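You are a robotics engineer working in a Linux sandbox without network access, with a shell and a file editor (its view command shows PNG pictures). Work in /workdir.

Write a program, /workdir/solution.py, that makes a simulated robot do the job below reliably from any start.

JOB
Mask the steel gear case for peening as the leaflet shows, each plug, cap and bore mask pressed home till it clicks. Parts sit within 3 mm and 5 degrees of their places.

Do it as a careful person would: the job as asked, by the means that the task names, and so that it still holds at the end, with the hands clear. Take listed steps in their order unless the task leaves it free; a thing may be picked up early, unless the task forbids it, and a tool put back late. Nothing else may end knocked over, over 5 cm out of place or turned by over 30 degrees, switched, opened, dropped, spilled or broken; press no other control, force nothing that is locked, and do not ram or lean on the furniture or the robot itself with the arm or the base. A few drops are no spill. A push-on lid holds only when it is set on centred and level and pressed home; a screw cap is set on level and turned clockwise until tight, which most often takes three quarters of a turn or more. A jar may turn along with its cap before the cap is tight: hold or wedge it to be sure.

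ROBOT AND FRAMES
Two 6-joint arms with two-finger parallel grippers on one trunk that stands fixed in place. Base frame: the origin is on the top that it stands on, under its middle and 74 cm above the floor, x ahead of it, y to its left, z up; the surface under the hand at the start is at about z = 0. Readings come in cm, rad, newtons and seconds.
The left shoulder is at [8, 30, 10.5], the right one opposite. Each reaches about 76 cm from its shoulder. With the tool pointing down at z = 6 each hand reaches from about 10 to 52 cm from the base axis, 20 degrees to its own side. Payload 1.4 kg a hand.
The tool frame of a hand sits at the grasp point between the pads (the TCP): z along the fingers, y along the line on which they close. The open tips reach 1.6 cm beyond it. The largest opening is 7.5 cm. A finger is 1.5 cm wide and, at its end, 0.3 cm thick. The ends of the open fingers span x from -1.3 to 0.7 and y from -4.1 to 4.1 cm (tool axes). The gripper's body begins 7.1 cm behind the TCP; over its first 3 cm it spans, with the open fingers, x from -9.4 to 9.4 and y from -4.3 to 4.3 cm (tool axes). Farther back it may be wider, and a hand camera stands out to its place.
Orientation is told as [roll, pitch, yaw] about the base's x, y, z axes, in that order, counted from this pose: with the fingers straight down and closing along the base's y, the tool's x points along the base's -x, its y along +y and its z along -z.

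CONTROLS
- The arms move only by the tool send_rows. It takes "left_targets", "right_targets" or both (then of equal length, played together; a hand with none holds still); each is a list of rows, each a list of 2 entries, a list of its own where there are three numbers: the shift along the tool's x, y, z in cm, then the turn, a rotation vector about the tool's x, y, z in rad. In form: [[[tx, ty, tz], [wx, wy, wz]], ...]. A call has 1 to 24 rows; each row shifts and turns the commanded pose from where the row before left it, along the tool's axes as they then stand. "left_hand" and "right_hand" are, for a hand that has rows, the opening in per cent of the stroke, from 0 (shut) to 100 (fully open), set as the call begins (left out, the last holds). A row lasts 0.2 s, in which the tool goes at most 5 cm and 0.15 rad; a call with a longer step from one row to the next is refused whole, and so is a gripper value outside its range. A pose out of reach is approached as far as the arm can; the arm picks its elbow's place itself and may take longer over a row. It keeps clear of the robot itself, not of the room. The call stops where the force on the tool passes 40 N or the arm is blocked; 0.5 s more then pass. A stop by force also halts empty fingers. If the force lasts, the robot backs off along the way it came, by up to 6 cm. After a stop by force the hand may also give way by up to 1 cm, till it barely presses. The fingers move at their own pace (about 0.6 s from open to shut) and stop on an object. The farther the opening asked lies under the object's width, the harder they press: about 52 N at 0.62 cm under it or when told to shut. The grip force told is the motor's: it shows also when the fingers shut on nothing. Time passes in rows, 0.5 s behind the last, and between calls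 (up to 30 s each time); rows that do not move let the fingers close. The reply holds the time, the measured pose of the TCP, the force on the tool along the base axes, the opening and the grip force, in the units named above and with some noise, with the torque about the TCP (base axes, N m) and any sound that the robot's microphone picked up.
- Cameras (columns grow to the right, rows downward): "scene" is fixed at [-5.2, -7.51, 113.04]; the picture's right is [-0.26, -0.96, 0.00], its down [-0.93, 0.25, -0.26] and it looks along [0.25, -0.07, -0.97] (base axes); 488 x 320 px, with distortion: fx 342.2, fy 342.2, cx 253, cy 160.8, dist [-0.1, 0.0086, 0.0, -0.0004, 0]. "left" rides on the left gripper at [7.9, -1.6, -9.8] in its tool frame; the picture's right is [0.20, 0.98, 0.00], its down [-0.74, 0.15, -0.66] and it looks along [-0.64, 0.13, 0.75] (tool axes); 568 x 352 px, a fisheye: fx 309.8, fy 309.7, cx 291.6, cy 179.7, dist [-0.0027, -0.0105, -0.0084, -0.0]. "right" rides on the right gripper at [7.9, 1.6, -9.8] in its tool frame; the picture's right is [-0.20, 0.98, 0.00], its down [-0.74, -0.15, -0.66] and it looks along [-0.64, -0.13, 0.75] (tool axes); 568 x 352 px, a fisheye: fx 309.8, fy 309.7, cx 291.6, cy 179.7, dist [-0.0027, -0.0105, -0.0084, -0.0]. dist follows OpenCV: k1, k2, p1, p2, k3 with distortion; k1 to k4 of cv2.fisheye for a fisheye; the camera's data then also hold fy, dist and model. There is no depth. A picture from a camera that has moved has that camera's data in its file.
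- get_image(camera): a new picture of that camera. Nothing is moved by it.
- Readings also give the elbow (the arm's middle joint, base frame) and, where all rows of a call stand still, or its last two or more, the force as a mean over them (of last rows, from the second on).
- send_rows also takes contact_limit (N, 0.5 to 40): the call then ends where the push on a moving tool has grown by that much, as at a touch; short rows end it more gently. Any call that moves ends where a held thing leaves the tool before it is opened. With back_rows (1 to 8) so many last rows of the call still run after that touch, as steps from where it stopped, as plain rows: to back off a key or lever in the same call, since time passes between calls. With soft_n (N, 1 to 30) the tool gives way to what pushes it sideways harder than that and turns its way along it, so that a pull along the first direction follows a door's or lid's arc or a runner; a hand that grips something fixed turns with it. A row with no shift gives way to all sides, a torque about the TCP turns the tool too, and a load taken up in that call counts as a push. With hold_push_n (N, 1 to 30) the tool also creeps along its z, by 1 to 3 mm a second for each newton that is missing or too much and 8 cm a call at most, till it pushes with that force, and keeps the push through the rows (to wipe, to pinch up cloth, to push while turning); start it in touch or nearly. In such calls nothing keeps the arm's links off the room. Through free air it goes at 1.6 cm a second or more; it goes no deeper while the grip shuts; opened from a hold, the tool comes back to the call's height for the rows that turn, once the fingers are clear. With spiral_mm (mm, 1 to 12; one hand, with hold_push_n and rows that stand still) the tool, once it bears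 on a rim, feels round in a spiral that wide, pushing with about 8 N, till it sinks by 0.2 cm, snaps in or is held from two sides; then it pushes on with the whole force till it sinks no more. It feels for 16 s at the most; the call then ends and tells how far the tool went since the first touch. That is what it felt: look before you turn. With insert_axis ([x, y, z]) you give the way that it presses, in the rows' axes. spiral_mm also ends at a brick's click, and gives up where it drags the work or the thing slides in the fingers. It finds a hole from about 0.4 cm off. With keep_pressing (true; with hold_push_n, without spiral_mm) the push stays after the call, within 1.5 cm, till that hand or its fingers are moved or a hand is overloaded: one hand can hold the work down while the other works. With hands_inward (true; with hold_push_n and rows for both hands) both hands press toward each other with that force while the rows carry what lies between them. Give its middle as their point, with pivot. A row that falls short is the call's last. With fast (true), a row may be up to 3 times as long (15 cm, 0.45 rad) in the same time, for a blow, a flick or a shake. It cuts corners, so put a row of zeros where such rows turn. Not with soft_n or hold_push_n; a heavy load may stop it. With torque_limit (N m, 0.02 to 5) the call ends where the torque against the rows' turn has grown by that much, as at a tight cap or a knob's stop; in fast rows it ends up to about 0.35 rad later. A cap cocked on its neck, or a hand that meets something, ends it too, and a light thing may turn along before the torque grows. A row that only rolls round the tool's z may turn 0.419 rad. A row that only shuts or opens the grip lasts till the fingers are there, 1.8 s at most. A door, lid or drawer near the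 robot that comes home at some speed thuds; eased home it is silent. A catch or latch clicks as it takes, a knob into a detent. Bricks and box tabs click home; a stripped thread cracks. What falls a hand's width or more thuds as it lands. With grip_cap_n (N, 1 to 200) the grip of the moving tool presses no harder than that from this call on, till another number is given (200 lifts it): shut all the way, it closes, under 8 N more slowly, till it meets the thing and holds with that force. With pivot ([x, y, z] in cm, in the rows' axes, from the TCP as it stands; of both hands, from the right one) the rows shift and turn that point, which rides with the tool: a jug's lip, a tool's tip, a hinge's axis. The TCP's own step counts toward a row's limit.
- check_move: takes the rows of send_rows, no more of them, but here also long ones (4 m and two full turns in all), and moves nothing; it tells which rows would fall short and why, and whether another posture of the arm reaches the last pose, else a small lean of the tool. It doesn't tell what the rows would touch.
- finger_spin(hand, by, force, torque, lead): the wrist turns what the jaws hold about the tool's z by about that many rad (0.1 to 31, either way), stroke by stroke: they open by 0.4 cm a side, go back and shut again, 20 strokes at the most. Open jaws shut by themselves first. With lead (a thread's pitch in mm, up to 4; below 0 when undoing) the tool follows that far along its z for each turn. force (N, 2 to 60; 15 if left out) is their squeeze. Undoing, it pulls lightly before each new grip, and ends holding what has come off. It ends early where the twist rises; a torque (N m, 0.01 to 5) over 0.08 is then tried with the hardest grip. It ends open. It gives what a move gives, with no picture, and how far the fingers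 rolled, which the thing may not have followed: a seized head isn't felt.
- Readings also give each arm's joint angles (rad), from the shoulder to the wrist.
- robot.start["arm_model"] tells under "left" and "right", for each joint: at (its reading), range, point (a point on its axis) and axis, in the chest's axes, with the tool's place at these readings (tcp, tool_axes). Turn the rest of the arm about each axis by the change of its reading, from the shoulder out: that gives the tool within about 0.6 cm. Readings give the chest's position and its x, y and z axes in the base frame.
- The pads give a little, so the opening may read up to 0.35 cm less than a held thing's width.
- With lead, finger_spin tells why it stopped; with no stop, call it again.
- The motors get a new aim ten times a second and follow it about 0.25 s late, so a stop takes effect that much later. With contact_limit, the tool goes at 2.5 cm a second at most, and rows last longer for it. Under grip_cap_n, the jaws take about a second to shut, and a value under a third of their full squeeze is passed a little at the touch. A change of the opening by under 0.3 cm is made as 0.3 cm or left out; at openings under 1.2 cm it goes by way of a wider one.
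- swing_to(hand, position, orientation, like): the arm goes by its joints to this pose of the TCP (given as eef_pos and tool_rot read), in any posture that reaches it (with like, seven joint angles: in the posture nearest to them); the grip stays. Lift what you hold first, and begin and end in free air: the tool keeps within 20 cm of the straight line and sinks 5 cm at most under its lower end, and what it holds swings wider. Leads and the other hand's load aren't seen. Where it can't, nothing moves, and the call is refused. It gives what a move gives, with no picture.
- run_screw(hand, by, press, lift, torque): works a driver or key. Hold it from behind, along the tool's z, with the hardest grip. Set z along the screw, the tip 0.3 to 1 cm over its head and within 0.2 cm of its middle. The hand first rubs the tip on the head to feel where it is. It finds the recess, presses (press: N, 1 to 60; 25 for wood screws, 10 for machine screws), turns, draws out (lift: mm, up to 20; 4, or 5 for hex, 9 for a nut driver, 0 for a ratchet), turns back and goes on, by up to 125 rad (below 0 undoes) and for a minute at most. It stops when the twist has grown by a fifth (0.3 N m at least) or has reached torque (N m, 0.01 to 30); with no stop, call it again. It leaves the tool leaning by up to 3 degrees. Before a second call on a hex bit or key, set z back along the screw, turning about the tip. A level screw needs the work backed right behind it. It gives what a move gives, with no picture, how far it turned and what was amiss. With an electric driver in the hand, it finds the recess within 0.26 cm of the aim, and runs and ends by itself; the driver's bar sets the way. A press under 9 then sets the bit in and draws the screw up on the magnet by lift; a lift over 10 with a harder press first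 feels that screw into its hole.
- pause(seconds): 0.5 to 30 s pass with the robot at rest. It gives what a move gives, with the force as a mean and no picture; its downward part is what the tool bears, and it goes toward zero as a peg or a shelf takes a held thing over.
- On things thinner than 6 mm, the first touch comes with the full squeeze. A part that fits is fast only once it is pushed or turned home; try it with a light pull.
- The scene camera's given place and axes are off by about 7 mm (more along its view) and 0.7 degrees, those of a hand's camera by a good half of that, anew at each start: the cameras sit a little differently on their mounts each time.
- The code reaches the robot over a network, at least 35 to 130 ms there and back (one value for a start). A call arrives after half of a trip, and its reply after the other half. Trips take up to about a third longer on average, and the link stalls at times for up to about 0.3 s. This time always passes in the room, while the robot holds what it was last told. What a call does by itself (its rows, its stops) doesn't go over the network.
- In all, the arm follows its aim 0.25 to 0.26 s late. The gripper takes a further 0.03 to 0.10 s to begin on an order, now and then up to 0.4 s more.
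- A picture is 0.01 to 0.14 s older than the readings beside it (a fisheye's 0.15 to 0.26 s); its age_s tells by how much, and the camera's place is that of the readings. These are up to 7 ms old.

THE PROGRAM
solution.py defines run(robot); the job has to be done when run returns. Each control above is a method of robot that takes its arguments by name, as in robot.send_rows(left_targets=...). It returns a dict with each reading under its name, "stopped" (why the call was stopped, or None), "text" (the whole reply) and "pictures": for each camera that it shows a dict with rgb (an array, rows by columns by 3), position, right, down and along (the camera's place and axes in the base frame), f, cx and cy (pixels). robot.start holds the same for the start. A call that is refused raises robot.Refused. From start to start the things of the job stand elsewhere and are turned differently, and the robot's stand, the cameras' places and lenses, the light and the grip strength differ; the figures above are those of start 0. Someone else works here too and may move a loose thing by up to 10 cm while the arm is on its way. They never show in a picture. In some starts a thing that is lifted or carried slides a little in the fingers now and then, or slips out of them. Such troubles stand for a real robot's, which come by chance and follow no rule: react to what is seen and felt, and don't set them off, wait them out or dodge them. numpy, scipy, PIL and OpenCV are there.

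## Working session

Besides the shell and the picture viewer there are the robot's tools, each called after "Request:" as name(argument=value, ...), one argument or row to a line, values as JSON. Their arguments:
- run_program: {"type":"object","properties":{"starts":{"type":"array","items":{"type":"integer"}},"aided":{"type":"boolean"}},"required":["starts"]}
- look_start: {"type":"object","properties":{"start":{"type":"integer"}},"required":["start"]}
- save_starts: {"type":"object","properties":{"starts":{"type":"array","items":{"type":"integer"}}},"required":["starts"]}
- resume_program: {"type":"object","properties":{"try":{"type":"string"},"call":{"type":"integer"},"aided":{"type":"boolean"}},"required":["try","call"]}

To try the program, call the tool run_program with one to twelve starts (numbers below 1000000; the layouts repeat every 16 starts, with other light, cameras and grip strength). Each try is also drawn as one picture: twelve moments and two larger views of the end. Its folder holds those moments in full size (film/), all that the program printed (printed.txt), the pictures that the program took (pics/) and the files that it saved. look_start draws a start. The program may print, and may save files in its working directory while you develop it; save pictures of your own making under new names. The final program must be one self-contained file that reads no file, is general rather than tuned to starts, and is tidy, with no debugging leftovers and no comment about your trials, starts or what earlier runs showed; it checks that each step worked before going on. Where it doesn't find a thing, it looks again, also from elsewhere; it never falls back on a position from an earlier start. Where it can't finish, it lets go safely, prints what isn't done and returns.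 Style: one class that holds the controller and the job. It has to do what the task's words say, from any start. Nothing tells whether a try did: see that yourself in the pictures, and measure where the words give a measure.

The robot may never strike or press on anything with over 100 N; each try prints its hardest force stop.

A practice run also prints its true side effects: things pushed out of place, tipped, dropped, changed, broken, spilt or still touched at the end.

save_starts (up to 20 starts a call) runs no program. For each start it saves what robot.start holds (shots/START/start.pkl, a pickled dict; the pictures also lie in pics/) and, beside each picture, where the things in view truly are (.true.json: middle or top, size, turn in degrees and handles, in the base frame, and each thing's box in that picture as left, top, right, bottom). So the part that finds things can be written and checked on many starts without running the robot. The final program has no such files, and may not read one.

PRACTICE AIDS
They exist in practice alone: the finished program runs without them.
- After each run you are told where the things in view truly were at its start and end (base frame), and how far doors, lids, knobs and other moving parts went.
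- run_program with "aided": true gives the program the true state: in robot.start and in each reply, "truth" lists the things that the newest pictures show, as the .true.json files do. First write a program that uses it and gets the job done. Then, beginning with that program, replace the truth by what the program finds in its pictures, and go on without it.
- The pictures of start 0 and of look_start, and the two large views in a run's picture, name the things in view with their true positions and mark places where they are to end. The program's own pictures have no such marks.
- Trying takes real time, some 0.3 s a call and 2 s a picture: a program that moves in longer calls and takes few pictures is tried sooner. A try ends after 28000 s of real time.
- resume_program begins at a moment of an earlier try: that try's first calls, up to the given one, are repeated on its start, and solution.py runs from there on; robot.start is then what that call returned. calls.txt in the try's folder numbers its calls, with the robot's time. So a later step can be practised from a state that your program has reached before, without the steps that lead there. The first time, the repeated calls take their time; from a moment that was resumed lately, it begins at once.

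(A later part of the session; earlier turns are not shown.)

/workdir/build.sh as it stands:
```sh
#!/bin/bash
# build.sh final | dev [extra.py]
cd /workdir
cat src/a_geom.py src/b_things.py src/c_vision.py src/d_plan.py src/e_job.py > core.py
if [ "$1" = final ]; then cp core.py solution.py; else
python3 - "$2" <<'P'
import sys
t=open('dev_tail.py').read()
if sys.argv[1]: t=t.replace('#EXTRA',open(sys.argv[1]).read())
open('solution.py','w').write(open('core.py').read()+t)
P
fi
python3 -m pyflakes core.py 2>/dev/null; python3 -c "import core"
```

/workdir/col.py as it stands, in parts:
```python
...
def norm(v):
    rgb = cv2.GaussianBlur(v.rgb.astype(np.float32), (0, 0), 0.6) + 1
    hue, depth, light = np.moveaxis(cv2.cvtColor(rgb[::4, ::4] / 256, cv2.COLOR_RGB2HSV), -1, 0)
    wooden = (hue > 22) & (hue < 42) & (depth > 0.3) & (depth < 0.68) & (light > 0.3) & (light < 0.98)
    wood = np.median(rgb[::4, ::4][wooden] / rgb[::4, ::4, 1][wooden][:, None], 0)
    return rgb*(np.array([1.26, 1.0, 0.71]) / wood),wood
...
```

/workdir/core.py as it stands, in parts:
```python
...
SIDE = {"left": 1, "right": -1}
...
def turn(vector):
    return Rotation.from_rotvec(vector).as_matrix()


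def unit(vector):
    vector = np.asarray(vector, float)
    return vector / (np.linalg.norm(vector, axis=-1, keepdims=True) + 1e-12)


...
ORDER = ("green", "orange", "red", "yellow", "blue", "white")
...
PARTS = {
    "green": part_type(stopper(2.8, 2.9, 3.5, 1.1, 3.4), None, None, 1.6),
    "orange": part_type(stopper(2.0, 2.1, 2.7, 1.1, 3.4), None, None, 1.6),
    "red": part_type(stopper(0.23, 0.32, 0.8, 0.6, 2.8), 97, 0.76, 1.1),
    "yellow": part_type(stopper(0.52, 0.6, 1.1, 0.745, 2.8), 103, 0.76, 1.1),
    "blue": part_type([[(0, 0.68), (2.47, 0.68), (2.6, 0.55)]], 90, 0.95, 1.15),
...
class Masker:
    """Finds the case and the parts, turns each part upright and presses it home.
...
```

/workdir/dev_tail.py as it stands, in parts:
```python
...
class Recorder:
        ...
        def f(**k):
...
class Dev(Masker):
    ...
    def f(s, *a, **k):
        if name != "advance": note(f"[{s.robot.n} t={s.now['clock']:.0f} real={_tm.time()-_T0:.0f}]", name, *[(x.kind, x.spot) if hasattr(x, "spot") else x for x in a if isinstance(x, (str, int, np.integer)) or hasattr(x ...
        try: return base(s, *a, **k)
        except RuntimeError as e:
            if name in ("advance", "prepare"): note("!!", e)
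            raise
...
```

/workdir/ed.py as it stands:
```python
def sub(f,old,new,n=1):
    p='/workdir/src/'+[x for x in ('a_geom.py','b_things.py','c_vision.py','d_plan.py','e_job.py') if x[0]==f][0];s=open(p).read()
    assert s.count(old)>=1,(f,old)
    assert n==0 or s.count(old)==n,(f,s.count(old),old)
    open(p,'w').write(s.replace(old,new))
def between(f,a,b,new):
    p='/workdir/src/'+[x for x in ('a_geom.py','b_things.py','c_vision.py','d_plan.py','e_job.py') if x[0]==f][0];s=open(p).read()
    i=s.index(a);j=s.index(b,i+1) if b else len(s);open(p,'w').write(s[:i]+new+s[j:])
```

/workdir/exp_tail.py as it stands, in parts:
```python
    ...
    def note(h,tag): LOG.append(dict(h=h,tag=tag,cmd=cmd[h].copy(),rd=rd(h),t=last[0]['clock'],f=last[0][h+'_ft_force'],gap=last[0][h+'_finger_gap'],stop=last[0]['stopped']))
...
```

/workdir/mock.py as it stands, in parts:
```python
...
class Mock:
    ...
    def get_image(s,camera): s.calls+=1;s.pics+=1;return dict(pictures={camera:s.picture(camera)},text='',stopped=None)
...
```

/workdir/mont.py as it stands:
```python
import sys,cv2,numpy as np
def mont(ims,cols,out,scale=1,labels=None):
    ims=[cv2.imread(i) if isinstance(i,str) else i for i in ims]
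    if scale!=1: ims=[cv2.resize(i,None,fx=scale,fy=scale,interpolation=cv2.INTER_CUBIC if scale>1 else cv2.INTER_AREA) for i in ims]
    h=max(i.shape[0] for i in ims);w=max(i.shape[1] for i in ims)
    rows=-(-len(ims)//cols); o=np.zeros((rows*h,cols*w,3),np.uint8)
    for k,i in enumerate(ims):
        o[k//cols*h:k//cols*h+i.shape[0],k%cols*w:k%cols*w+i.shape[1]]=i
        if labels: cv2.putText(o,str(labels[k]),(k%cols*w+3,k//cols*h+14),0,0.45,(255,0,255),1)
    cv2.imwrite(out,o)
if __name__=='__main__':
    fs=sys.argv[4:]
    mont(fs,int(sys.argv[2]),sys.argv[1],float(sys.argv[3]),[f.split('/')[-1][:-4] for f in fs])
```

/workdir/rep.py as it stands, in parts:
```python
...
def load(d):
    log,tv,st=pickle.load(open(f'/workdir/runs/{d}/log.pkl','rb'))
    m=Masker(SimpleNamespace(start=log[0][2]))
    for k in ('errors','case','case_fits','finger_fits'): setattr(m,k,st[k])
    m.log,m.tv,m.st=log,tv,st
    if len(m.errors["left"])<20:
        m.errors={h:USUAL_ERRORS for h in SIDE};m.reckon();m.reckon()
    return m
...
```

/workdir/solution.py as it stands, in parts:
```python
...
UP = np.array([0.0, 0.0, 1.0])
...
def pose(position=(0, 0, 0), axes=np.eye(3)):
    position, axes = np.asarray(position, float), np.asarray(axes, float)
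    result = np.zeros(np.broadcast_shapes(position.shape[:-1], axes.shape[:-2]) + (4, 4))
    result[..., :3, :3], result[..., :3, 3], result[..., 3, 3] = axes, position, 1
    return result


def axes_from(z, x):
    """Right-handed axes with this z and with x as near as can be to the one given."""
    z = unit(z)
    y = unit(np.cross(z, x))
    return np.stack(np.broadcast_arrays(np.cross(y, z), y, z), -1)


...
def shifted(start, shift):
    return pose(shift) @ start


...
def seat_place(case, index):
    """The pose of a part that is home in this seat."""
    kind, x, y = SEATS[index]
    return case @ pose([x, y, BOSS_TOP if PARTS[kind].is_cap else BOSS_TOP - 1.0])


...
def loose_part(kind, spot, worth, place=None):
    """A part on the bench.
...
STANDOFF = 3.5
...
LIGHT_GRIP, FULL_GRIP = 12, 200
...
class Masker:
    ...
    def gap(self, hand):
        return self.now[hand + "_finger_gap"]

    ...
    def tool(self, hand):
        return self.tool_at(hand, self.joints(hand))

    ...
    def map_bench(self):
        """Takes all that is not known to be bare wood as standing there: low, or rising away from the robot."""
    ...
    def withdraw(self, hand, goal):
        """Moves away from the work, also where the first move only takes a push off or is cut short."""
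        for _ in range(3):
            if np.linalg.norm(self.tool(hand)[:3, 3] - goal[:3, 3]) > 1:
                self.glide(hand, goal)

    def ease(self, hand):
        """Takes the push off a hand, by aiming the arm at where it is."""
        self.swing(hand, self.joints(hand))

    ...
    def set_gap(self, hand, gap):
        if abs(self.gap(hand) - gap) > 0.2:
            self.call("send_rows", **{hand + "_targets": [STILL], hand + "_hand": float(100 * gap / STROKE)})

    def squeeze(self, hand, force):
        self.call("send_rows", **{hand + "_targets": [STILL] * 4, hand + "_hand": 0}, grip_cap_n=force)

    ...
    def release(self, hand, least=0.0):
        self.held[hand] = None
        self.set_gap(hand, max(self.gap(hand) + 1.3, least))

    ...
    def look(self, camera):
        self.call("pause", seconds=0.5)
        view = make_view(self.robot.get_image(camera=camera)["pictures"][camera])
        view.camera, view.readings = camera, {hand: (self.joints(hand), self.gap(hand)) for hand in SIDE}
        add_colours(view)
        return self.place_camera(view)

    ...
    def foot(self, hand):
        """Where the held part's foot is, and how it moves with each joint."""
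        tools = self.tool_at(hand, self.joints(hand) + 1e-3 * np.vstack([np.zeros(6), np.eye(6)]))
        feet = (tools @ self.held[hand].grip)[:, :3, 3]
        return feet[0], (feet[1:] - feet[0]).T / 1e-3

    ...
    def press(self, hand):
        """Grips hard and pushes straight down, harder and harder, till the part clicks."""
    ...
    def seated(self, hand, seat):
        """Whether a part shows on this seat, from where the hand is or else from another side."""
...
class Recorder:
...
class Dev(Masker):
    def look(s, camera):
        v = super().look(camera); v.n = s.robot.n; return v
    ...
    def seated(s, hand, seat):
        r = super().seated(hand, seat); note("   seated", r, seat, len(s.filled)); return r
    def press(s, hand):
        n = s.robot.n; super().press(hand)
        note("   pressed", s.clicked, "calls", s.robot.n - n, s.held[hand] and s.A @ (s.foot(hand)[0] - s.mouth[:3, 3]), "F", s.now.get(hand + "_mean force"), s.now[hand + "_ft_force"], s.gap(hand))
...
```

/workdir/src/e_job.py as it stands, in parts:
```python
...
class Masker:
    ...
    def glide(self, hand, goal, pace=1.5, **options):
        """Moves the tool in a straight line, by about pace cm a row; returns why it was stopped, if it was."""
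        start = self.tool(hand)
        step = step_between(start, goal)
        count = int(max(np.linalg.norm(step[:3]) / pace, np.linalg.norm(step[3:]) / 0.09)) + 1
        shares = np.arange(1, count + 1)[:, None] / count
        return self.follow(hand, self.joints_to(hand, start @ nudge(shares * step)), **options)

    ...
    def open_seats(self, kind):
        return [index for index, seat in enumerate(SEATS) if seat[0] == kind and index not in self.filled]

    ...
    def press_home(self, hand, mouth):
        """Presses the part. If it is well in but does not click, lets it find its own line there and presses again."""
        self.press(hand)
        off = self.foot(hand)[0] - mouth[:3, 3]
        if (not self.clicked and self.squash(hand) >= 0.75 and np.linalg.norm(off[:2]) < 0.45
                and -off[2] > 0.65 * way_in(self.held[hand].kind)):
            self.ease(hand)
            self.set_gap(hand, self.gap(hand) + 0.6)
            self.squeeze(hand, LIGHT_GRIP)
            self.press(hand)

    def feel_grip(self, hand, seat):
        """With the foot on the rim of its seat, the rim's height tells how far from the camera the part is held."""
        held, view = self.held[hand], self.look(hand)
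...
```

```bash
cd /workdir && cat > r1.py <<'P'
_Dev = Dev
def _resume(robot):
    log, tv, st = _pk.load(open("/workdir/runs/020_start75/log.pkl", "rb"))
    rec = Recorder(robot); start = rec.start; rec.start = log[0][2]
    m = _Dev(rec)
    for k in ("errors", "case", "case_fits", "finger_fits", "votes", "case_from_above"): setattr(m, k, st[k])
    m.map_bench(); m.now = start
    m.filled = set(range(18)) - {14, 15}
    m.parts = [loose_part("white", np.array([34.36, -32.38, 1.6]), 0.9)]
    g = pose([0.15, 0.06, 2.11], axes_from([-0.21, 0, -0.98], [-1, 0, 0]))
    m.held["left"] = SimpleNamespace(kind="white", grip=g, taken=g, use="fit", tries=1)
    m.mouth = shifted(seat_place(m.case, 15), UP * 1.1); m.A = np.eye(3)
    note("state", m.foot("left")[0] - m.mouth[:3, 3], m.gap("left"))
    hand = "left"
    m.ease(hand); m.look(hand)
    m.set_gap(hand, m.gap(hand) + 0.6); m.look(hand)
    m.squeeze(hand, LIGHT_GRIP); m.look(hand)
    m.press(hand)
    m.ease(hand); m.look(hand)
    note("clicked", m.clicked)
    m.release(hand); m.withdraw(hand, shifted(m.tool(hand), UP * STANDOFF)); m.seated(hand, 15)
    m.run = lambda: None
    return m
Dev = lambda rec: _resume(rec.r)
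P
./build.sh dev r1.py; tail -12 solution.py | head -5; ls -la runs/020_start75/log.pkl; grep -n "open(" exp_tail.py | head
```

```text
    m.run = lambda: None
    return m
Dev = lambda rec: _resume(rec.r)

def run(robot):
-rw-r--r-- 1 agent agent 139714515 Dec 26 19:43 runs/020_start75/log.pkl
26:    pickle.dump((LOG,PIC),open('log.pkl','wb'))
```

```bash
cd /workdir && python3 - <<'P'
import pickle
from core import *
log,tv,st=pickle.load(open('runs/020_start75/log.pkl','rb'))
m=Masker(SimpleNamespace(start=log[0][2]))
s=open('r1.py').read()
a=s.index('    log, tv, st');b=s.index('    m.filled')
s=s[:a]+f'''    rec = Recorder(robot); start = dict(rec.start)
    start["pictures"] = {{h: rec.get_image(camera=h)["pictures"][h] for h in SIDE}}; rec.start = start
    m = _Dev(rec)
    m.told_mount = {{h: np.array(v) for h, v in { {h:v.round(6).tolist() for h,v in m.told_mount.items()} }.items()}}
    m.errors = {{h: np.array(v) for h, v in { {h:v.round(6).tolist() for h,v in st['errors'].items()} }.items()}}
    m.case = np.array({st['case'].tolist()})
    m.votes += 1; m.map_bench()
'''+s[b:]
open('r1.py','w').write(s)
P
./build.sh dev r1.py; python3 -c "import solution"
```

```text
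(no output)
```

Request:
resume_program(
  try="020_start75",
  call=1308,
)

```text
start 75: the program crashed; ended at 1729 s after 24 calls; force stops 2, the hardest at 43 N; side effects: none; picture: runs/021_start75/film.png
truly, at the start (base frame, cm): large bore mask middle [11.3, 48.0, 1.7], turned -39.0 degrees; small bore mask middle [11.1, -12.7, 1.7], turned 114.0 degrees; red masking plug middle [43.9, 24.5, 0.7], turned 28.0 degrees; red masking plug middle [16.8, 29.5, 0.7], turned 107.0 degrees; red masking plug middle [29.9, 55.4, 0.7], turned 153.0 degrees; red masking plug middle [16.8, -1.8, 0.7], turned 171.0 degrees; red masking plug middle [44.8, -15.3, 0.7], turned -119.0 degrees; red masking plug middle [49.6, -1.8, 0.7], turned 31.0 degrees; yellow masking plug middle [47.8, 17.7, 1.0], turned 76.0 degrees; yellow masking plug middle [49.0, 43.8, 1.0], turned 122.0 degrees; yellow masking plug middle [12.4, 5.7, 1.0], turned -102.0 degrees; yellow masking plug middle [48.4, 5.5, 1.0], turned 44.0 degrees; blue masking cap middle [17.9, 18.7, 0.7], turned 138.0 degrees; blue masking cap middle [34.3, 31.3, 0.6], turned -89.0 degrees; blue masking cap middle [39.2, -24.8, 0.7], turned -34.0 degrees; blue masking cap middle [37.8, -28.7, 0.7], turned 129.0 degrees
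truly, at the end (base frame, cm): large bore mask middle [32.5, 18.5, 3.8], turned 142.0 degrees; small bore mask middle [32.5, 8.6, 3.8], turned 165.0 degrees; red masking plug middle [37.2, 15.1, 2.3], turned -165.0 degrees; red masking plug middle [38.9, 7.4, 3.5], turned -85.0 degrees; red masking plug middle [26.1, 11.8, 3.4], turned -103.0 degrees; red masking plug middle [26.1, 7.4, 3.4], turned 84.0 degrees; red masking plug middle [26.1, 20.6, 3.4], turned -127.0 degrees; red masking plug middle [38.9, 20.6, 3.4], turned 120.0 degrees; yellow masking plug middle [38.9, 11.8, 3.4], turned -84.0 degrees; yellow masking plug middle [34.6, 25.6, 3.5], turned -164.0 degrees; yellow masking plug middle [26.6, 16.2, 3.9], turned -90.0 degrees; yellow masking plug middle [30.4, 2.4, 3.4], turned 74.0 degrees; blue masking cap middle [17.9, 18.7, 0.7], turned 138.0 degrees; blue masking cap middle [26.1, 25.0, 4.5], turned -67.0 degrees; blue masking cap middle [38.9, 3.0, 4.3], turned -58.0 degrees; white masking cap middle [30.4, 25.6, 3.9], turned -21.0 degrees
Traceback (most recent call last):
  File "solution.py", line 2102, in run
    _pk.dump((_LOG, _VIEWS, {k: v for k, v in m.__dict__.items() if k not in ("robot", "meetings", "now")}), open("log.pkl", "wb"))
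    ~~~~~~~~^^^^^^^^^^^^^^^^^^^^^^^^^^^^^^^^^^^^^^^^^^^^^^^^^^^^^^^^^^^^^^^^^^^^^^^^^^^^^^^^^^^^^^^^^^^^^^^^^^^^^^^^^^^^^^^^^^^^^^^
AttributeError: Can't get local object '_resume.<locals>.<lambda>'
```

```bash
cd /workdir && cat runs/021_start75/notes.txt | cut -c1-200; ls runs/021_start75/pics; python3 - <<'P'
import cv2,glob
from mont import mont
fs=sorted(glob.glob('runs/021_start75/pics/*left.png'))
mont([cv2.imread(f)[130:290,210:370] for f in fs],6,'tmp/a.png',1.6,[f[-14:] for f in fs])
P
```

```text
state [ 0.14  0.05 -1.52] 1.44
   reply 17 send_rows stopped in row 2 (left hand): the force on the tool passed its limit at 43 N (the readings are from after the stop); the commanded pose is now the measured one ['heard: pop', 'st
   pressed False calls 6 [ 0.12  0.02 -1.49] F None [-2.1, 0.0, 4.3] 1.41
clicked False
   reply 21 send_rows None ['heard: snap']
   track 24 white 0.15 share 0.76 hits 47 sq 1.00 moved [-0.04  0.01 -0.05] turn 1 mid [29.95 25.81  3.85] tilt 1
   seated True 15 16
end 1729.3 2639.4213149547577
1378_left.json
1378_left.png
1379_right.json
1379_right.png
1382_left.json
1382_left.png
1385_left.json
1385_left.png
1388_left.json
1388_left.png
1397_left.json
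1397_left.png
1401_left.json
1401_left.png
```

View /workdir/tmp/a.png

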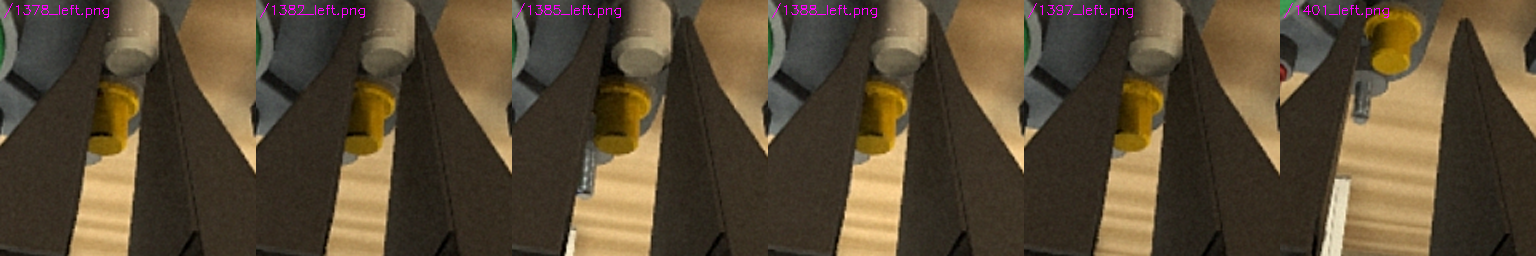

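```bash
cd /workdir && cat > p3.py <<'P'
from ed import *
sub('e','''            self.set_gap(hand, self.gap(hand) + 0.6)
            self.squeeze(hand, LIGHT_GRIP)
            self.press(hand)

''','''            self.set_gap(hand, self.gap(hand) + 0.6)
            if not self.clicked:
                self.squeeze(hand, LIGHT_GRIP)
                self.press(hand)

''')
P
python3 p3.py; cat > r2.py <<'P'
_Dev = Dev
class Dev(_Dev):
    def missing(s):
        m = [k for k in ("white", "yellow", "blue") for _ in s.open_seats(k)[:2 if k == "white" else None]]
        return [k for k in m if k == "white" or len(s.open_seats(k)) > 2 + (k == "yellow")]
    def see_mouth(s, hand, seat, learn=False):
        m = super().see_mouth(hand, seat, learn)
        if s.held[hand].tries > 1: return m
        y = unit(s.tool(hand)[:3, 1] * [1, 1, 0])
        return pose(m[:3, 3], turn(y * (0.22 if seat % 2 else -0.22)) @ m[:3, :3])
P
./build.sh dev r2.py; python3 mock.py 3 0 | tail -3
```

```text
Trouble: no white cap where one seemed to be.
Not fitted: white cap, yellow plug, yellow plug, yellow plug, yellow plug, blue cap, blue cap, blue cap, blue cap.
3 seated 1 t 1376 calls 1685 pics 483 real 74
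```

Request:
run_program(
  starts=[75,69,57,26],
)

```text
start 75: the program ran to its end; ended at 1349 s after 802 calls; force stops 9, the hardest at 43 N; side effects: none; picture: runs/022_start75/film.png
truly, at the start (base frame, cm): large bore mask middle [11.3, 48.0, 1.7], turned -39.0 degrees; small bore mask middle [11.1, -12.7, 1.7], turned 114.0 degrees; red masking plug middle [43.9, 24.5, 0.7], turned 28.0 degrees; red masking plug middle [16.8, 29.5, 0.7], turned 107.0 degrees; red masking plug middle [29.9, 55.4, 0.7], turned 153.0 degrees; red masking plug middle [16.8, -1.8, 0.7], turned 171.0 degrees; red masking plug middle [44.8, -15.3, 0.7], turned -119.0 degrees; red masking plug middle [49.6, -1.8, 0.7], turned 31.0 degrees; yellow masking plug middle [47.8, 17.7, 1.0], turned 76.0 degrees; yellow masking plug middle [49.0, 43.8, 1.0], turned 122.0 degrees; yellow masking plug middle [12.4, 5.7, 1.0], turned -102.0 degrees; yellow masking plug middle [48.4, 5.5, 1.0], turned 44.0 degrees; blue masking cap middle [17.9, 18.7, 0.7], turned 138.0 degrees; blue masking cap middle [34.3, 31.3, 0.6], turned -89.0 degrees; blue masking cap middle [39.2, -24.8, 0.7], turned -34.0 degrees; blue masking cap middle [37.8, -28.7, 0.7], turned 129.0 degrees
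truly, at the end (base frame, cm): small bore mask middle [11.1, -12.7, 1.7], turned 114.0 degrees; red masking plug middle [43.9, 24.5, 0.7], turned 28.0 degrees; red masking plug middle [16.8, 29.5, 0.7], turned 107.0 degrees; red masking plug middle [16.8, -1.8, 0.7], turned 171.0 degrees; red masking plug middle [44.8, -15.3, 0.7], turned -119.0 degrees; red masking plug middle [49.6, -1.8, 0.7], turned 31.0 degrees; yellow masking plug middle [47.8, 17.7, 1.0], turned 76.0 degrees; yellow masking plug middle [49.0, 43.8, 1.0], turned 122.0 degrees; yellow masking plug middle [12.4, 5.7, 1.0], turned -102.0 degrees; yellow masking plug middle [30.5, 2.4, 3.4], turned 74.0 degrees; blue masking cap middle [26.2, 3.0, 4.3], turned 32.0 degrees; blue masking cap middle [34.3, 31.3, 0.6], turned -89.0 degrees; blue masking cap middle [39.2, -24.8, 0.7], turned -34.0 degrees; blue masking cap middle [38.9, 25.1, 4.3], turned -156.0 degrees; white masking cap middle [30.4, 25.6, 3.9], turned -22.0 degrees; white masking cap middle [34.7, 2.5, 3.9], turned -173.0 degrees
Trouble: the white cap does not go into its seat.
Trouble: the fingers do not get down to a blue cap.
Trouble: the right arm did not get through: None.
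The case is masked.

start 69: the program ran to its end; ended at 1053 s after 680 calls; force stops 9, the hardest at 44 N; side effects: none; picture: runs/022_start69/film.png
truly, at the start (base frame, cm): large bore mask middle [31.5, 15.4, 1.7], turned 94.0 degrees; small bore mask middle [35.0, -75.9, 1.7], turned -180.0 degrees; red masking plug middle [41.1, 9.3, 0.7], turned -76.0 degrees; red masking plug middle [10.4, 7.6, 0.7], turned -175.0 degrees; red masking plug middle [14.7, 13.4, 0.7], turned -179.0 degrees; red masking plug middle [16.0, -55.9, 0.7], turned 126.0 degrees; red masking plug middle [45.9, -48.3, 0.7], turned -57.0 degrees; red masking plug middle [12.1, -43.7, 0.7], turned 68.0 degrees; yellow masking plug middle [39.6, -8.5, 1.0], turned -84.0 degrees; yellow masking plug middle [11.8, -7.7, 1.0], turned 126.0 degrees; yellow masking plug middle [45.3, -38.0, 1.0], turned -36.0 degrees; yellow masking plug middle [28.6, -61.4, 1.0], turned -101.0 degrees; blue masking cap middle [37.9, -0.5, 0.6], turned -50.0 degrees; blue masking cap middle [28.1, 22.7, 0.7], turned -47.0 degrees; blue masking cap middle [26.2, -67.1, 0.7], turned 0.0 degrees; blue masking cap middle [31.9, -45.4, 2.2], turned 57.0 degrees
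truly, at the end (base frame, cm): large bore mask middle [31.5, 15.4, 1.7], turned 94.0 degrees; small bore mask middle [35.0, -75.9, 1.7], turned -180.0 degrees; red masking plug middle [41.1, 9.3, 0.7], turned -76.0 degrees; red masking plug middle [10.4, 7.6, 0.7], turned -175.0 degrees; red masking plug middle [14.7, 13.4, 0.7], turned -179.0 degrees; red masking plug middle [16.0, -55.9, 0.7], turned 126.0 degrees; red masking plug middle [45.9, -48.3, 0.7], turned -57.0 degrees; red masking plug middle [12.1, -43.7, 0.7], turned 68.0 degrees; yellow masking plug middle [39.6, -8.5, 1.0], turned -84.0 degrees; yellow masking plug middle [11.8, -7.7, 1.0], turned 126.0 degrees; yellow masking plug middle [38.9, -28.2, 3.4], turned 125.0 degrees; yellow masking plug middle [28.6, -61.4, 1.0], turned -101.0 degrees; blue masking cap middle [37.9, -0.5, 0.6], turned -50.0 degrees; blue masking cap middle [28.1, 22.7, 0.7], turned -47.0 degrees; blue masking cap middle [38.9, -15.0, 4.3], turned -152.0 degrees; blue masking cap middle [26.1, -37.0, 4.3], turned 112.0 degrees
Trouble: the white cap does not go into its seat.
The case is masked.

start 57: the program ran to its end; ended at 715 s after 514 calls; force stops 3, the hardest at 42 N; side effects: none; picture: runs/022_start57/film.png
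truly, at the start (base frame, cm): large bore mask middle [28.4, 25.7, 1.7], turned -70.0 degrees; small bore mask middle [51.8, -59.1, 1.7], turned 174.0 degrees; red masking plug middle [47.5, -14.7, 0.7], turned 152.0 degrees; red masking plug middle [15.3, -27.4, 0.7], turned -120.0 degrees; red masking plug middle [32.8, 12.4, 0.7], turned 19.0 degrees; red masking plug middle [51.1, -49.6, 0.7], turned -154.0 degrees; red masking plug middle [47.8, -39.9, 0.7], turned -120.0 degrees; red masking plug middle [44.3, -56.5, 0.7], turned -116.0 degrees; yellow masking plug middle [11.4, 12.9, 1.0], turned -178.0 degrees; yellow masking plug middle [20.9, 6.6, 1.0], turned -35.0 degrees; yellow masking plug middle [16.5, -45.9, 1.0], turned -63.0 degrees; yellow masking plug middle [44.8, -20.7, 1.0], turned 166.0 degrees; blue masking cap middle [20.4, 0.7, 0.7], turned 91.0 degrees; blue masking cap middle [42.1, 3.1, 0.7], turned -99.0 degrees; blue masking cap middle [43.2, -28.0, 0.7], turned 180.0 degrees; blue masking cap middle [26.1, -42.0, 0.7], turned 140.0 degrees
truly, at the end (base frame, cm): large bore mask middle [28.4, 25.7, 1.7], turned -70.0 degrees; small bore mask middle [51.8, -59.1, 1.7], turned 174.0 degrees; red masking plug middle [47.5, -14.7, 0.7], turned 152.0 degrees; red masking plug middle [15.3, -27.4, 0.7], turned -120.0 degrees; red masking plug middle [32.8, 12.4, 0.7], turned 19.0 degrees; red masking plug middle [51.1, -49.6, 0.7], turned -154.0 degrees; red masking plug middle [47.8, -39.9, 0.7], turned -120.0 degrees; yellow masking plug middle [11.4, 12.9, 1.0], turned -178.0 degrees; yellow masking plug middle [20.9, 6.6, 1.0], turned -35.0 degrees; yellow masking plug middle [16.5, -45.9, 1.0], turned -63.0 degrees; yellow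 masking plug middle [38.9, -28.2, 3.4], turned 115.0 degrees; blue masking cap middle [20.4, 0.7, 0.7], turned 91.0 degrees; blue masking cap middle [42.1, 3.1, 0.7], turned -99.0 degrees; blue masking cap middle [38.9, -15.0, 4.3], turned 72.0 degrees; blue masking cap middle [26.1, -37.0, 4.3], turned 111.0 degrees; white masking cap middle [30.4, -14.4, 3.9], turned 67.0 degrees
The case is masked.

start 26: the program ran to its end; ended at 571 s after 415 calls; force stops 2, the hardest at 42 N; side effects: none; picture: runs/022_start26/film.png
truly, at the start (base frame, cm): large bore mask middle [35.0, 49.8, 1.7], turned 68.0 degrees; small bore mask middle [7.7, -9.5, 1.7], turned -92.0 degrees; red masking plug middle [41.6, 23.9, 0.7], turned 118.0 degrees; red masking plug middle [50.1, 29.3, 0.7], turned -133.0 degrees; red masking plug middle [43.8, -17.0, 0.7], turned -76.0 degrees; red masking plug middle [39.0, -30.6, 0.7], turned -154.0 degrees; red masking plug middle [19.4, 10.0, 0.7], turned 159.0 degrees; yellow masking plug middle [31.4, 40.4, 1.0], turned -138.0 degrees; yellow masking plug middle [13.3, 8.3, 1.0], turned -149.0 degrees; yellow masking plug middle [14.2, -23.4, 1.0], turned -79.0 degrees; yellow masking plug middle [43.7, -27.1, 1.0], turned 130.0 degrees; blue masking cap middle [42.7, 32.5, 0.7], turned -171.0 degrees; blue masking cap middle [22.8, 31.2, 0.7], turned -50.0 degrees; blue masking cap middle [30.2, -34.1, 0.7], turned 31.0 degrees; blue masking cap middle [34.3, -35.8, 0.7], turned -165.0 degrees; white masking cap middle [37.8, 26.8, 2.5], turned -180.0 degrees
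truly, at the end (base frame, cm): large bore mask middle [35.0, 49.8, 1.7], turned 68.0 degrees; small bore mask middle [7.7, -9.5, 1.7], turned -92.0 degrees; red masking plug middle [18.8, 19.7, 0.7], turned 176.0 degrees; red masking plug middle [50.1, 29.3, 0.7], turned -133.0 degrees; red masking plug middle [43.8, -17.0, 0.7], turned -76.0 degrees; red masking plug middle [39.0, -30.6, 0.7], turned -154.0 degrees; red masking plug middle [19.4, 10.0, 0.7], turned 159.0 degrees; yellow masking plug middle [31.4, 40.4, 1.0], turned -138.0 degrees; yellow masking plug middle [34.6, 15.6, 3.4], turned 174.0 degrees; yellow masking plug middle [14.2, -23.4, 1.0], turned -79.0 degrees; yellow masking plug middle [43.7, -27.1, 1.0], turned 130.0 degrees; blue masking cap middle [42.7, 32.5, 0.7], turned -171.0 degrees; blue masking cap middle [38.9, 15.0, 4.3], turned -21.0 degrees; blue masking cap middle [26.1, 15.0, 4.3], turned -111.0 degrees; blue masking cap middle [34.3, -35.8, 0.7], turned -165.0 degrees; white masking cap middle [30.4, 15.6, 3.9], turned -111.0 degrees
The case is masked.
```

```bash
cd /workdir && for s in 75 69 57 26; do echo == $s; grep "\] fit\|\] fetch\|dipped\|pressed\|heard\|^!!\|seated" runs/022_start$s/notes.txt | sed 's/ F .*\] / g/; s/reply [0-9]* //; s/stopped in row.*heard/STOP heard/; s/\[[0-9]* t=.*real=[0-9]*\]//' | cut -c1-70 | tr -s ' ' | tr '\n' '|' | sed 's/| fetch/\nfetch/g'; echo; done | cut -c1-1100; grep -B3 -A2 "did not get through" runs/022_start75/notes.txt | cut -c1-250; cut -c1-200 tmp/m3/notes.txt | grep "^!!" | sort | uniq -c
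```

```text
== 75
 fetch white| fit left| dipped True [ 0.1 0.02 -0.77] g1.46| send_rows None ['heard: snap']| pressed True calls 4 [ 0.51 0. -1.76] g1.39| seated True 15 1
fetch white| fit right| dipped True [-0.22 -0.06 -0.81] g1.46| pressed False calls 8 [-0.34 -0.04 -1.15] g1.41| pressed False calls 7 [-0.43 -0.08 -1.02] g1.43| dipped True [-0.37 -0. -0.88] g1.46| pressed False calls 5 [-0.6 -0.09 -1.08] g1.43| dipped True [-0.69 -0.01 -1.03] g1.46| pressed False calls 5 [-0.86 -0.18 -1.09] g1.43|!! the white cap does not go into its seat| fit right| dipped True [-0.53 -0.11 -1.05] g1.46| pressed False calls 7 [-0.58 -0.11 -1.28] g1.43| dipped False [-0.26 -0.03 -0.35] g1.46| dipped True [-0.5 -0.02 -1.27] g1.46| pressed False calls 7 [-0.54 -0. -1.27] g1.43| dipped False [-0.5 -0.19 -0.35] g1.46| dipped True [-0.39 0. -0.87] g1.46| pressed False calls 8 [-0.42 -0.03 -1.27] g1.43| pressed False calls 7 [-0.46 -0.02 -1.14] g1.43|!! the white cap does not go into its seat
fetch white| fit right| dipped True [-0.22 0.01 -0.82] g1.44| pressed False calls 8 [-0.36 0.02 -1.17] g1.39| send_rows None ['heard: snap']| pressed True calls 3 [-0.49 -0.03 -1.44] g1.43| swing_to None ['heard: pop']| dipped True [-0.37 -0.01 -0.68] g1.46| send_rows None ['heard: snap']| pressed True calls 2 [-0.35 0.03 -1.3 ] g1.43| seated True 14 2
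fetch yellow
fetch yellow| fit right| dipped True [ 0.22 -0.08 -0.73] g1.43| send_rows None ['heard: snap']| pressed True calls 3 [ 0.53 0.12 -1.28] g1.35| seated True 17 3
fetch blue|!! the fingers do not get down to a blue cap
fetch blue
fetch blue|!! the right arm did not get through: None| fit right| dipped False [ 0.04 0.07 -0.32] g0.84| dipped False [-0.11 -0. -0.46] g0.84| dipped True [ 0.11 0.04 -0.65] g1.22| send_rows None ['heard: snap']| pressed True calls 4 [ 0.48 0.05 -2.51] g1.18| seated True 3 4
fetch blue| fit left| dipped True [-0.28 0.01 -0.94] g1.22| send_rows None ['heard: snap']| pressed True calls 4 [-0.77 -0.12 -2.81] g1.18| seated True 2 5|
== 69
 fetch white| fit right| dipped True [-0.03 -0.05 -0.74] g1.47| pressed False calls 7 [-0.63 -0.03 -1.45] g1.4| dipped True [-0.28 -0.08 -0.53] g1.47| pressed False calls 6 [-0.59 -0.04 -1.28] g1.4| dipped True [-0.4 -0.15 -0.63] g1.47| pressed False calls 6 [-0.58 -0.06 -1.23] g1.4|!! the white cap does not go into its seat| fit right| dipped True [-0.19 -0.04 -1.06] g1.47| pressed False calls 6 [-0.16 0.06 -1.25] g1.4| send_rows None ['heard: snap']| pressed True calls 4 [-0.16 0.12 -1.67] g1.44| swing_to None ['heard: pop']| dipped False [-0. 0.1 -0.31] g1.47| dipped True [-0.05 -0.02 -1.07] g1.47| send_rows None ['heard: snap']| pressed True calls 2 [-0.03 0.03 -1.25] g1.4| seated True 15 1
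fetch white| fit right| dipped True [-0.38 -0.01 -1.06] g1.47| pressed False calls 6 [-0.47 -0.04 -1.27] g1.4| dipped True [-0.35 -0.1 -0.85] g1.44| pressed False calls 6 [-0.45 -0.03 -1.18] g1.4| dipped True [-0.36 -0.09 -0.91] g1.44| pressed False calls 6 [-0.44 -0.06 -1.24] g1.4| pressed False calls 6 [-0.48 -0.03 -1.2 ] g1.44|!! the white cap does not go into its seat| fit right| dipped False [-0.35 -0.08 -0.3 ] g1.47| dipped True [-0.26 -0.01 -0.76] g1.47| pressed False calls 7 [-0.19 -0.02 -1.17] g1.44| send_rows None ['heard: snap']| pressed True calls 2 [-0.26 -0. -1.3 ] g1.4| seated True 14 2
fetch yellow
fetch yellow| fit right| dipped True [-0.31 -0.06 -0.82] g1.4| send_rows None ['heard: snap']| pressed True calls 3 [-0.7 -0. -1.54] g1.33| seated True 8 3
fetch blue
fetch blue| fit right| dipped False [-0.18 -0.07 -0.36] g0.94| dipped True [-0.04 -0.03 -0.8 ] g1.23| send_rows None ['heard: snap']| pressed True calls 4 [-0.45 -0.07 -2.6 ] g1.15| seated True 2 4
fetch blue
fetch blue| fit right| dipped True [ 0.08 0.05 -0.87] g1.23| send_rows None ['heard: snap']| pressed True calls 5 [ 0.62 0.03 -2.53] g1.19| seated True 3 5|
== 57
 fetch white| fit right| dipped True [-0.36 -0.05 -0.86] g1.45| pressed False calls 6 [-0.39 -0.1 -1.19] g1.43| pressed False calls 6 [-0.45 -0.08 -1.14] g1.43| dipped False [-0.18 0.04 -0.2 ] g1.45| dipped False [-0.43 -0.05 -0.4 ] g1.45| dipped False [ 0.05 0.03 -0.11] g1.45| dipped True [-0.45 -0.02 -0.91] g1.45| pressed False calls 7 [-0.45 0.01 -1.17] g1.43| send_rows None ['heard: snap']| pressed True calls 2 [-0.48 -0.01 -1.36] g1.43| seated True 14 1
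fetch white| fit right| dipped True [-0.01 -0.02 -0.74] g1.45| send_rows None ['heard: snap']| pressed True calls 7 [ 0.37 -0.05 -1.9 ] g1.38| seated True 15 2
fetch yellow
fetch yellow| fit right| dipped True [-0.49 0.03 -0.95] g1.38| send_rows None ['heard: snap']| pressed True calls 3 [-0.69 0.01 -1.61] g1.33| seated True 8 3
fetch blue
fetch blue| fit right| dipped True [-0.22 -0.05 -0.89] g1.29| send_rows None ['heard: snap']| pressed True calls 4 [-0.57 -0.08 -2.62] g1.2| seated True 2 4
fetch blue
fetch blue| fit right| dipped True [ 0.21 -0.03 -0.9 ] g1.27| send_rows None ['heard: snap']| pressed True calls 4 [ 0.73 -0.02 -2.47] g1.17| seated True 3 5|
== 26
 fetch white| fit right| dipped True [-0.2 0.02 -0.97] g1.45| pressed False calls 7 [-0.34 -0.02 -1.14] g1.42| pressed False calls 6 [-0.38 -0.05 -1.12] g1.42| dipped True [-0.31 -0.01 -1.11] g1.45| send_rows None ['heard: snap']| pressed True calls 2 [-0.31 -0.04 -1.33] g1.42| seated True 14 1
fetch white| fit left| dipped True [ 0.09 -0.04 -0.81] g1.45| send_rows None ['heard: snap']| pressed True calls 7 [ 0.45 0.03 -1.95] g1.42| seated True 15 2
fetch yellow| fit left| dipped True [-0.06 -0.06 -0.72] g1.42| send_rows None ['heard: snap']| pressed True calls 3 [-0.35 -0.09 -1.32] g1.35| seated True 16 3
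fetch blue
fetch blue| fit left| dipped True [-0.3 0.02 -1.05] g1.22| send_rows None ['heard: snap']| pressed True calls 5 [-0.7 -0.03 -2.91] g1.19| seated True 2 4
fetch blue| fit left| dipped True [ 0.01 0.05 -1.02] g1.22| send_rows None ['heard: snap']| pressed True calls 6 [ 0.63 0.12 -2.92] g1.19| seated True 13 5|
   refused swing_to it found no way there; nothing moved
   reply 641 send_rows None ['right hand out of reach, approached as far as the arm can: row 19 (row 19: joint 4, 6 at its end (1 is at the shoulder); short by 0.5 cm and 0.035 rad)']
   reply 642 send_rows None ['right hand out of reach, approached as far as the arm can: row 2 (row 2: joint 4, 6 at its end (1 is at the shoulder); short by 0.7 cm and 0.035 rad)']
!! the right arm did not get through: None
[642 t=1049 real=1646] back_off
[642 t=1049 real=1646] pass_on left
     24 !! no white cap in sight
     16 !! no white cap where one seemed to be
      1 !! the white cap does not go into its seat
      1 !! the white cap slipped out of the right hand
```

```bash
cd /workdir && cat > r3.py <<'P'
_Dev = Dev
class Dev(_Dev):
    dropped = ()
    lost = ()
    def missing(s):
        left = dict(green=0, orange=0, red=5, yellow=3, blue=3, white=0)
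        return [k for k in ORDER if len(s.open_seats(k)) > left[k] and k not in s.lost]
    def advance(s):
        if s.stuck > 24 and not any(s.held.values()):
            note("!! GAVE UP", s.missing()[0]); print("gave up", s.missing()[0]); s.lost += (s.missing()[0],); s.stuck = 0
            return
        return super().advance()
    def next_part(s, kind):
        # only the dropped one counts
        if kind in s.dropped:
            s.parts = [p for p in s.parts if p.kind != kind or not any(np.linalg.norm((p.spot - q)[:2]) < 2.5 for q in s.others[kind])]
        return super().next_part(kind)
    def note_parts(s, view):
        super().note_parts(view)
        s.parts = [p for p in s.parts if p.kind not in s.dropped or not any(np.linalg.norm((p.spot - q)[:2]) < 2.5 for q in s.others[p.kind])]
    def go_over_seat(s, hand):
        seat = super().go_over_seat(hand); kind = s.held[hand].kind
        if kind not in s.dropped and PARTS[kind].lying is not None:
            s.dropped += (kind,)
            s.others = dict(getattr(s, "others", {}), **{kind: [p.spot for p in s.parts if p.kind == kind and p.worth > 0.8 and kind != "white"]})
            way = unit((s.case[:3, 3] - s.tool(hand)[:3, 3]) * [1, 1, 0])
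            s.glide(hand, shifted(s.tool(hand), 2.0 * way + UP * 2))
            note("[DROP]", kind, s.tool(hand)[:3, 3])
            s.set_gap(hand, 3); s.squeeze(hand, LIGHT_GRIP)
        return seat
P
./build.sh dev r3.py; python3 mock.py 3 0 | tail -3
```

```text
gave up white
The case is masked.
3 seated 6 t 1246 calls 1424 pics 355 real 65
```

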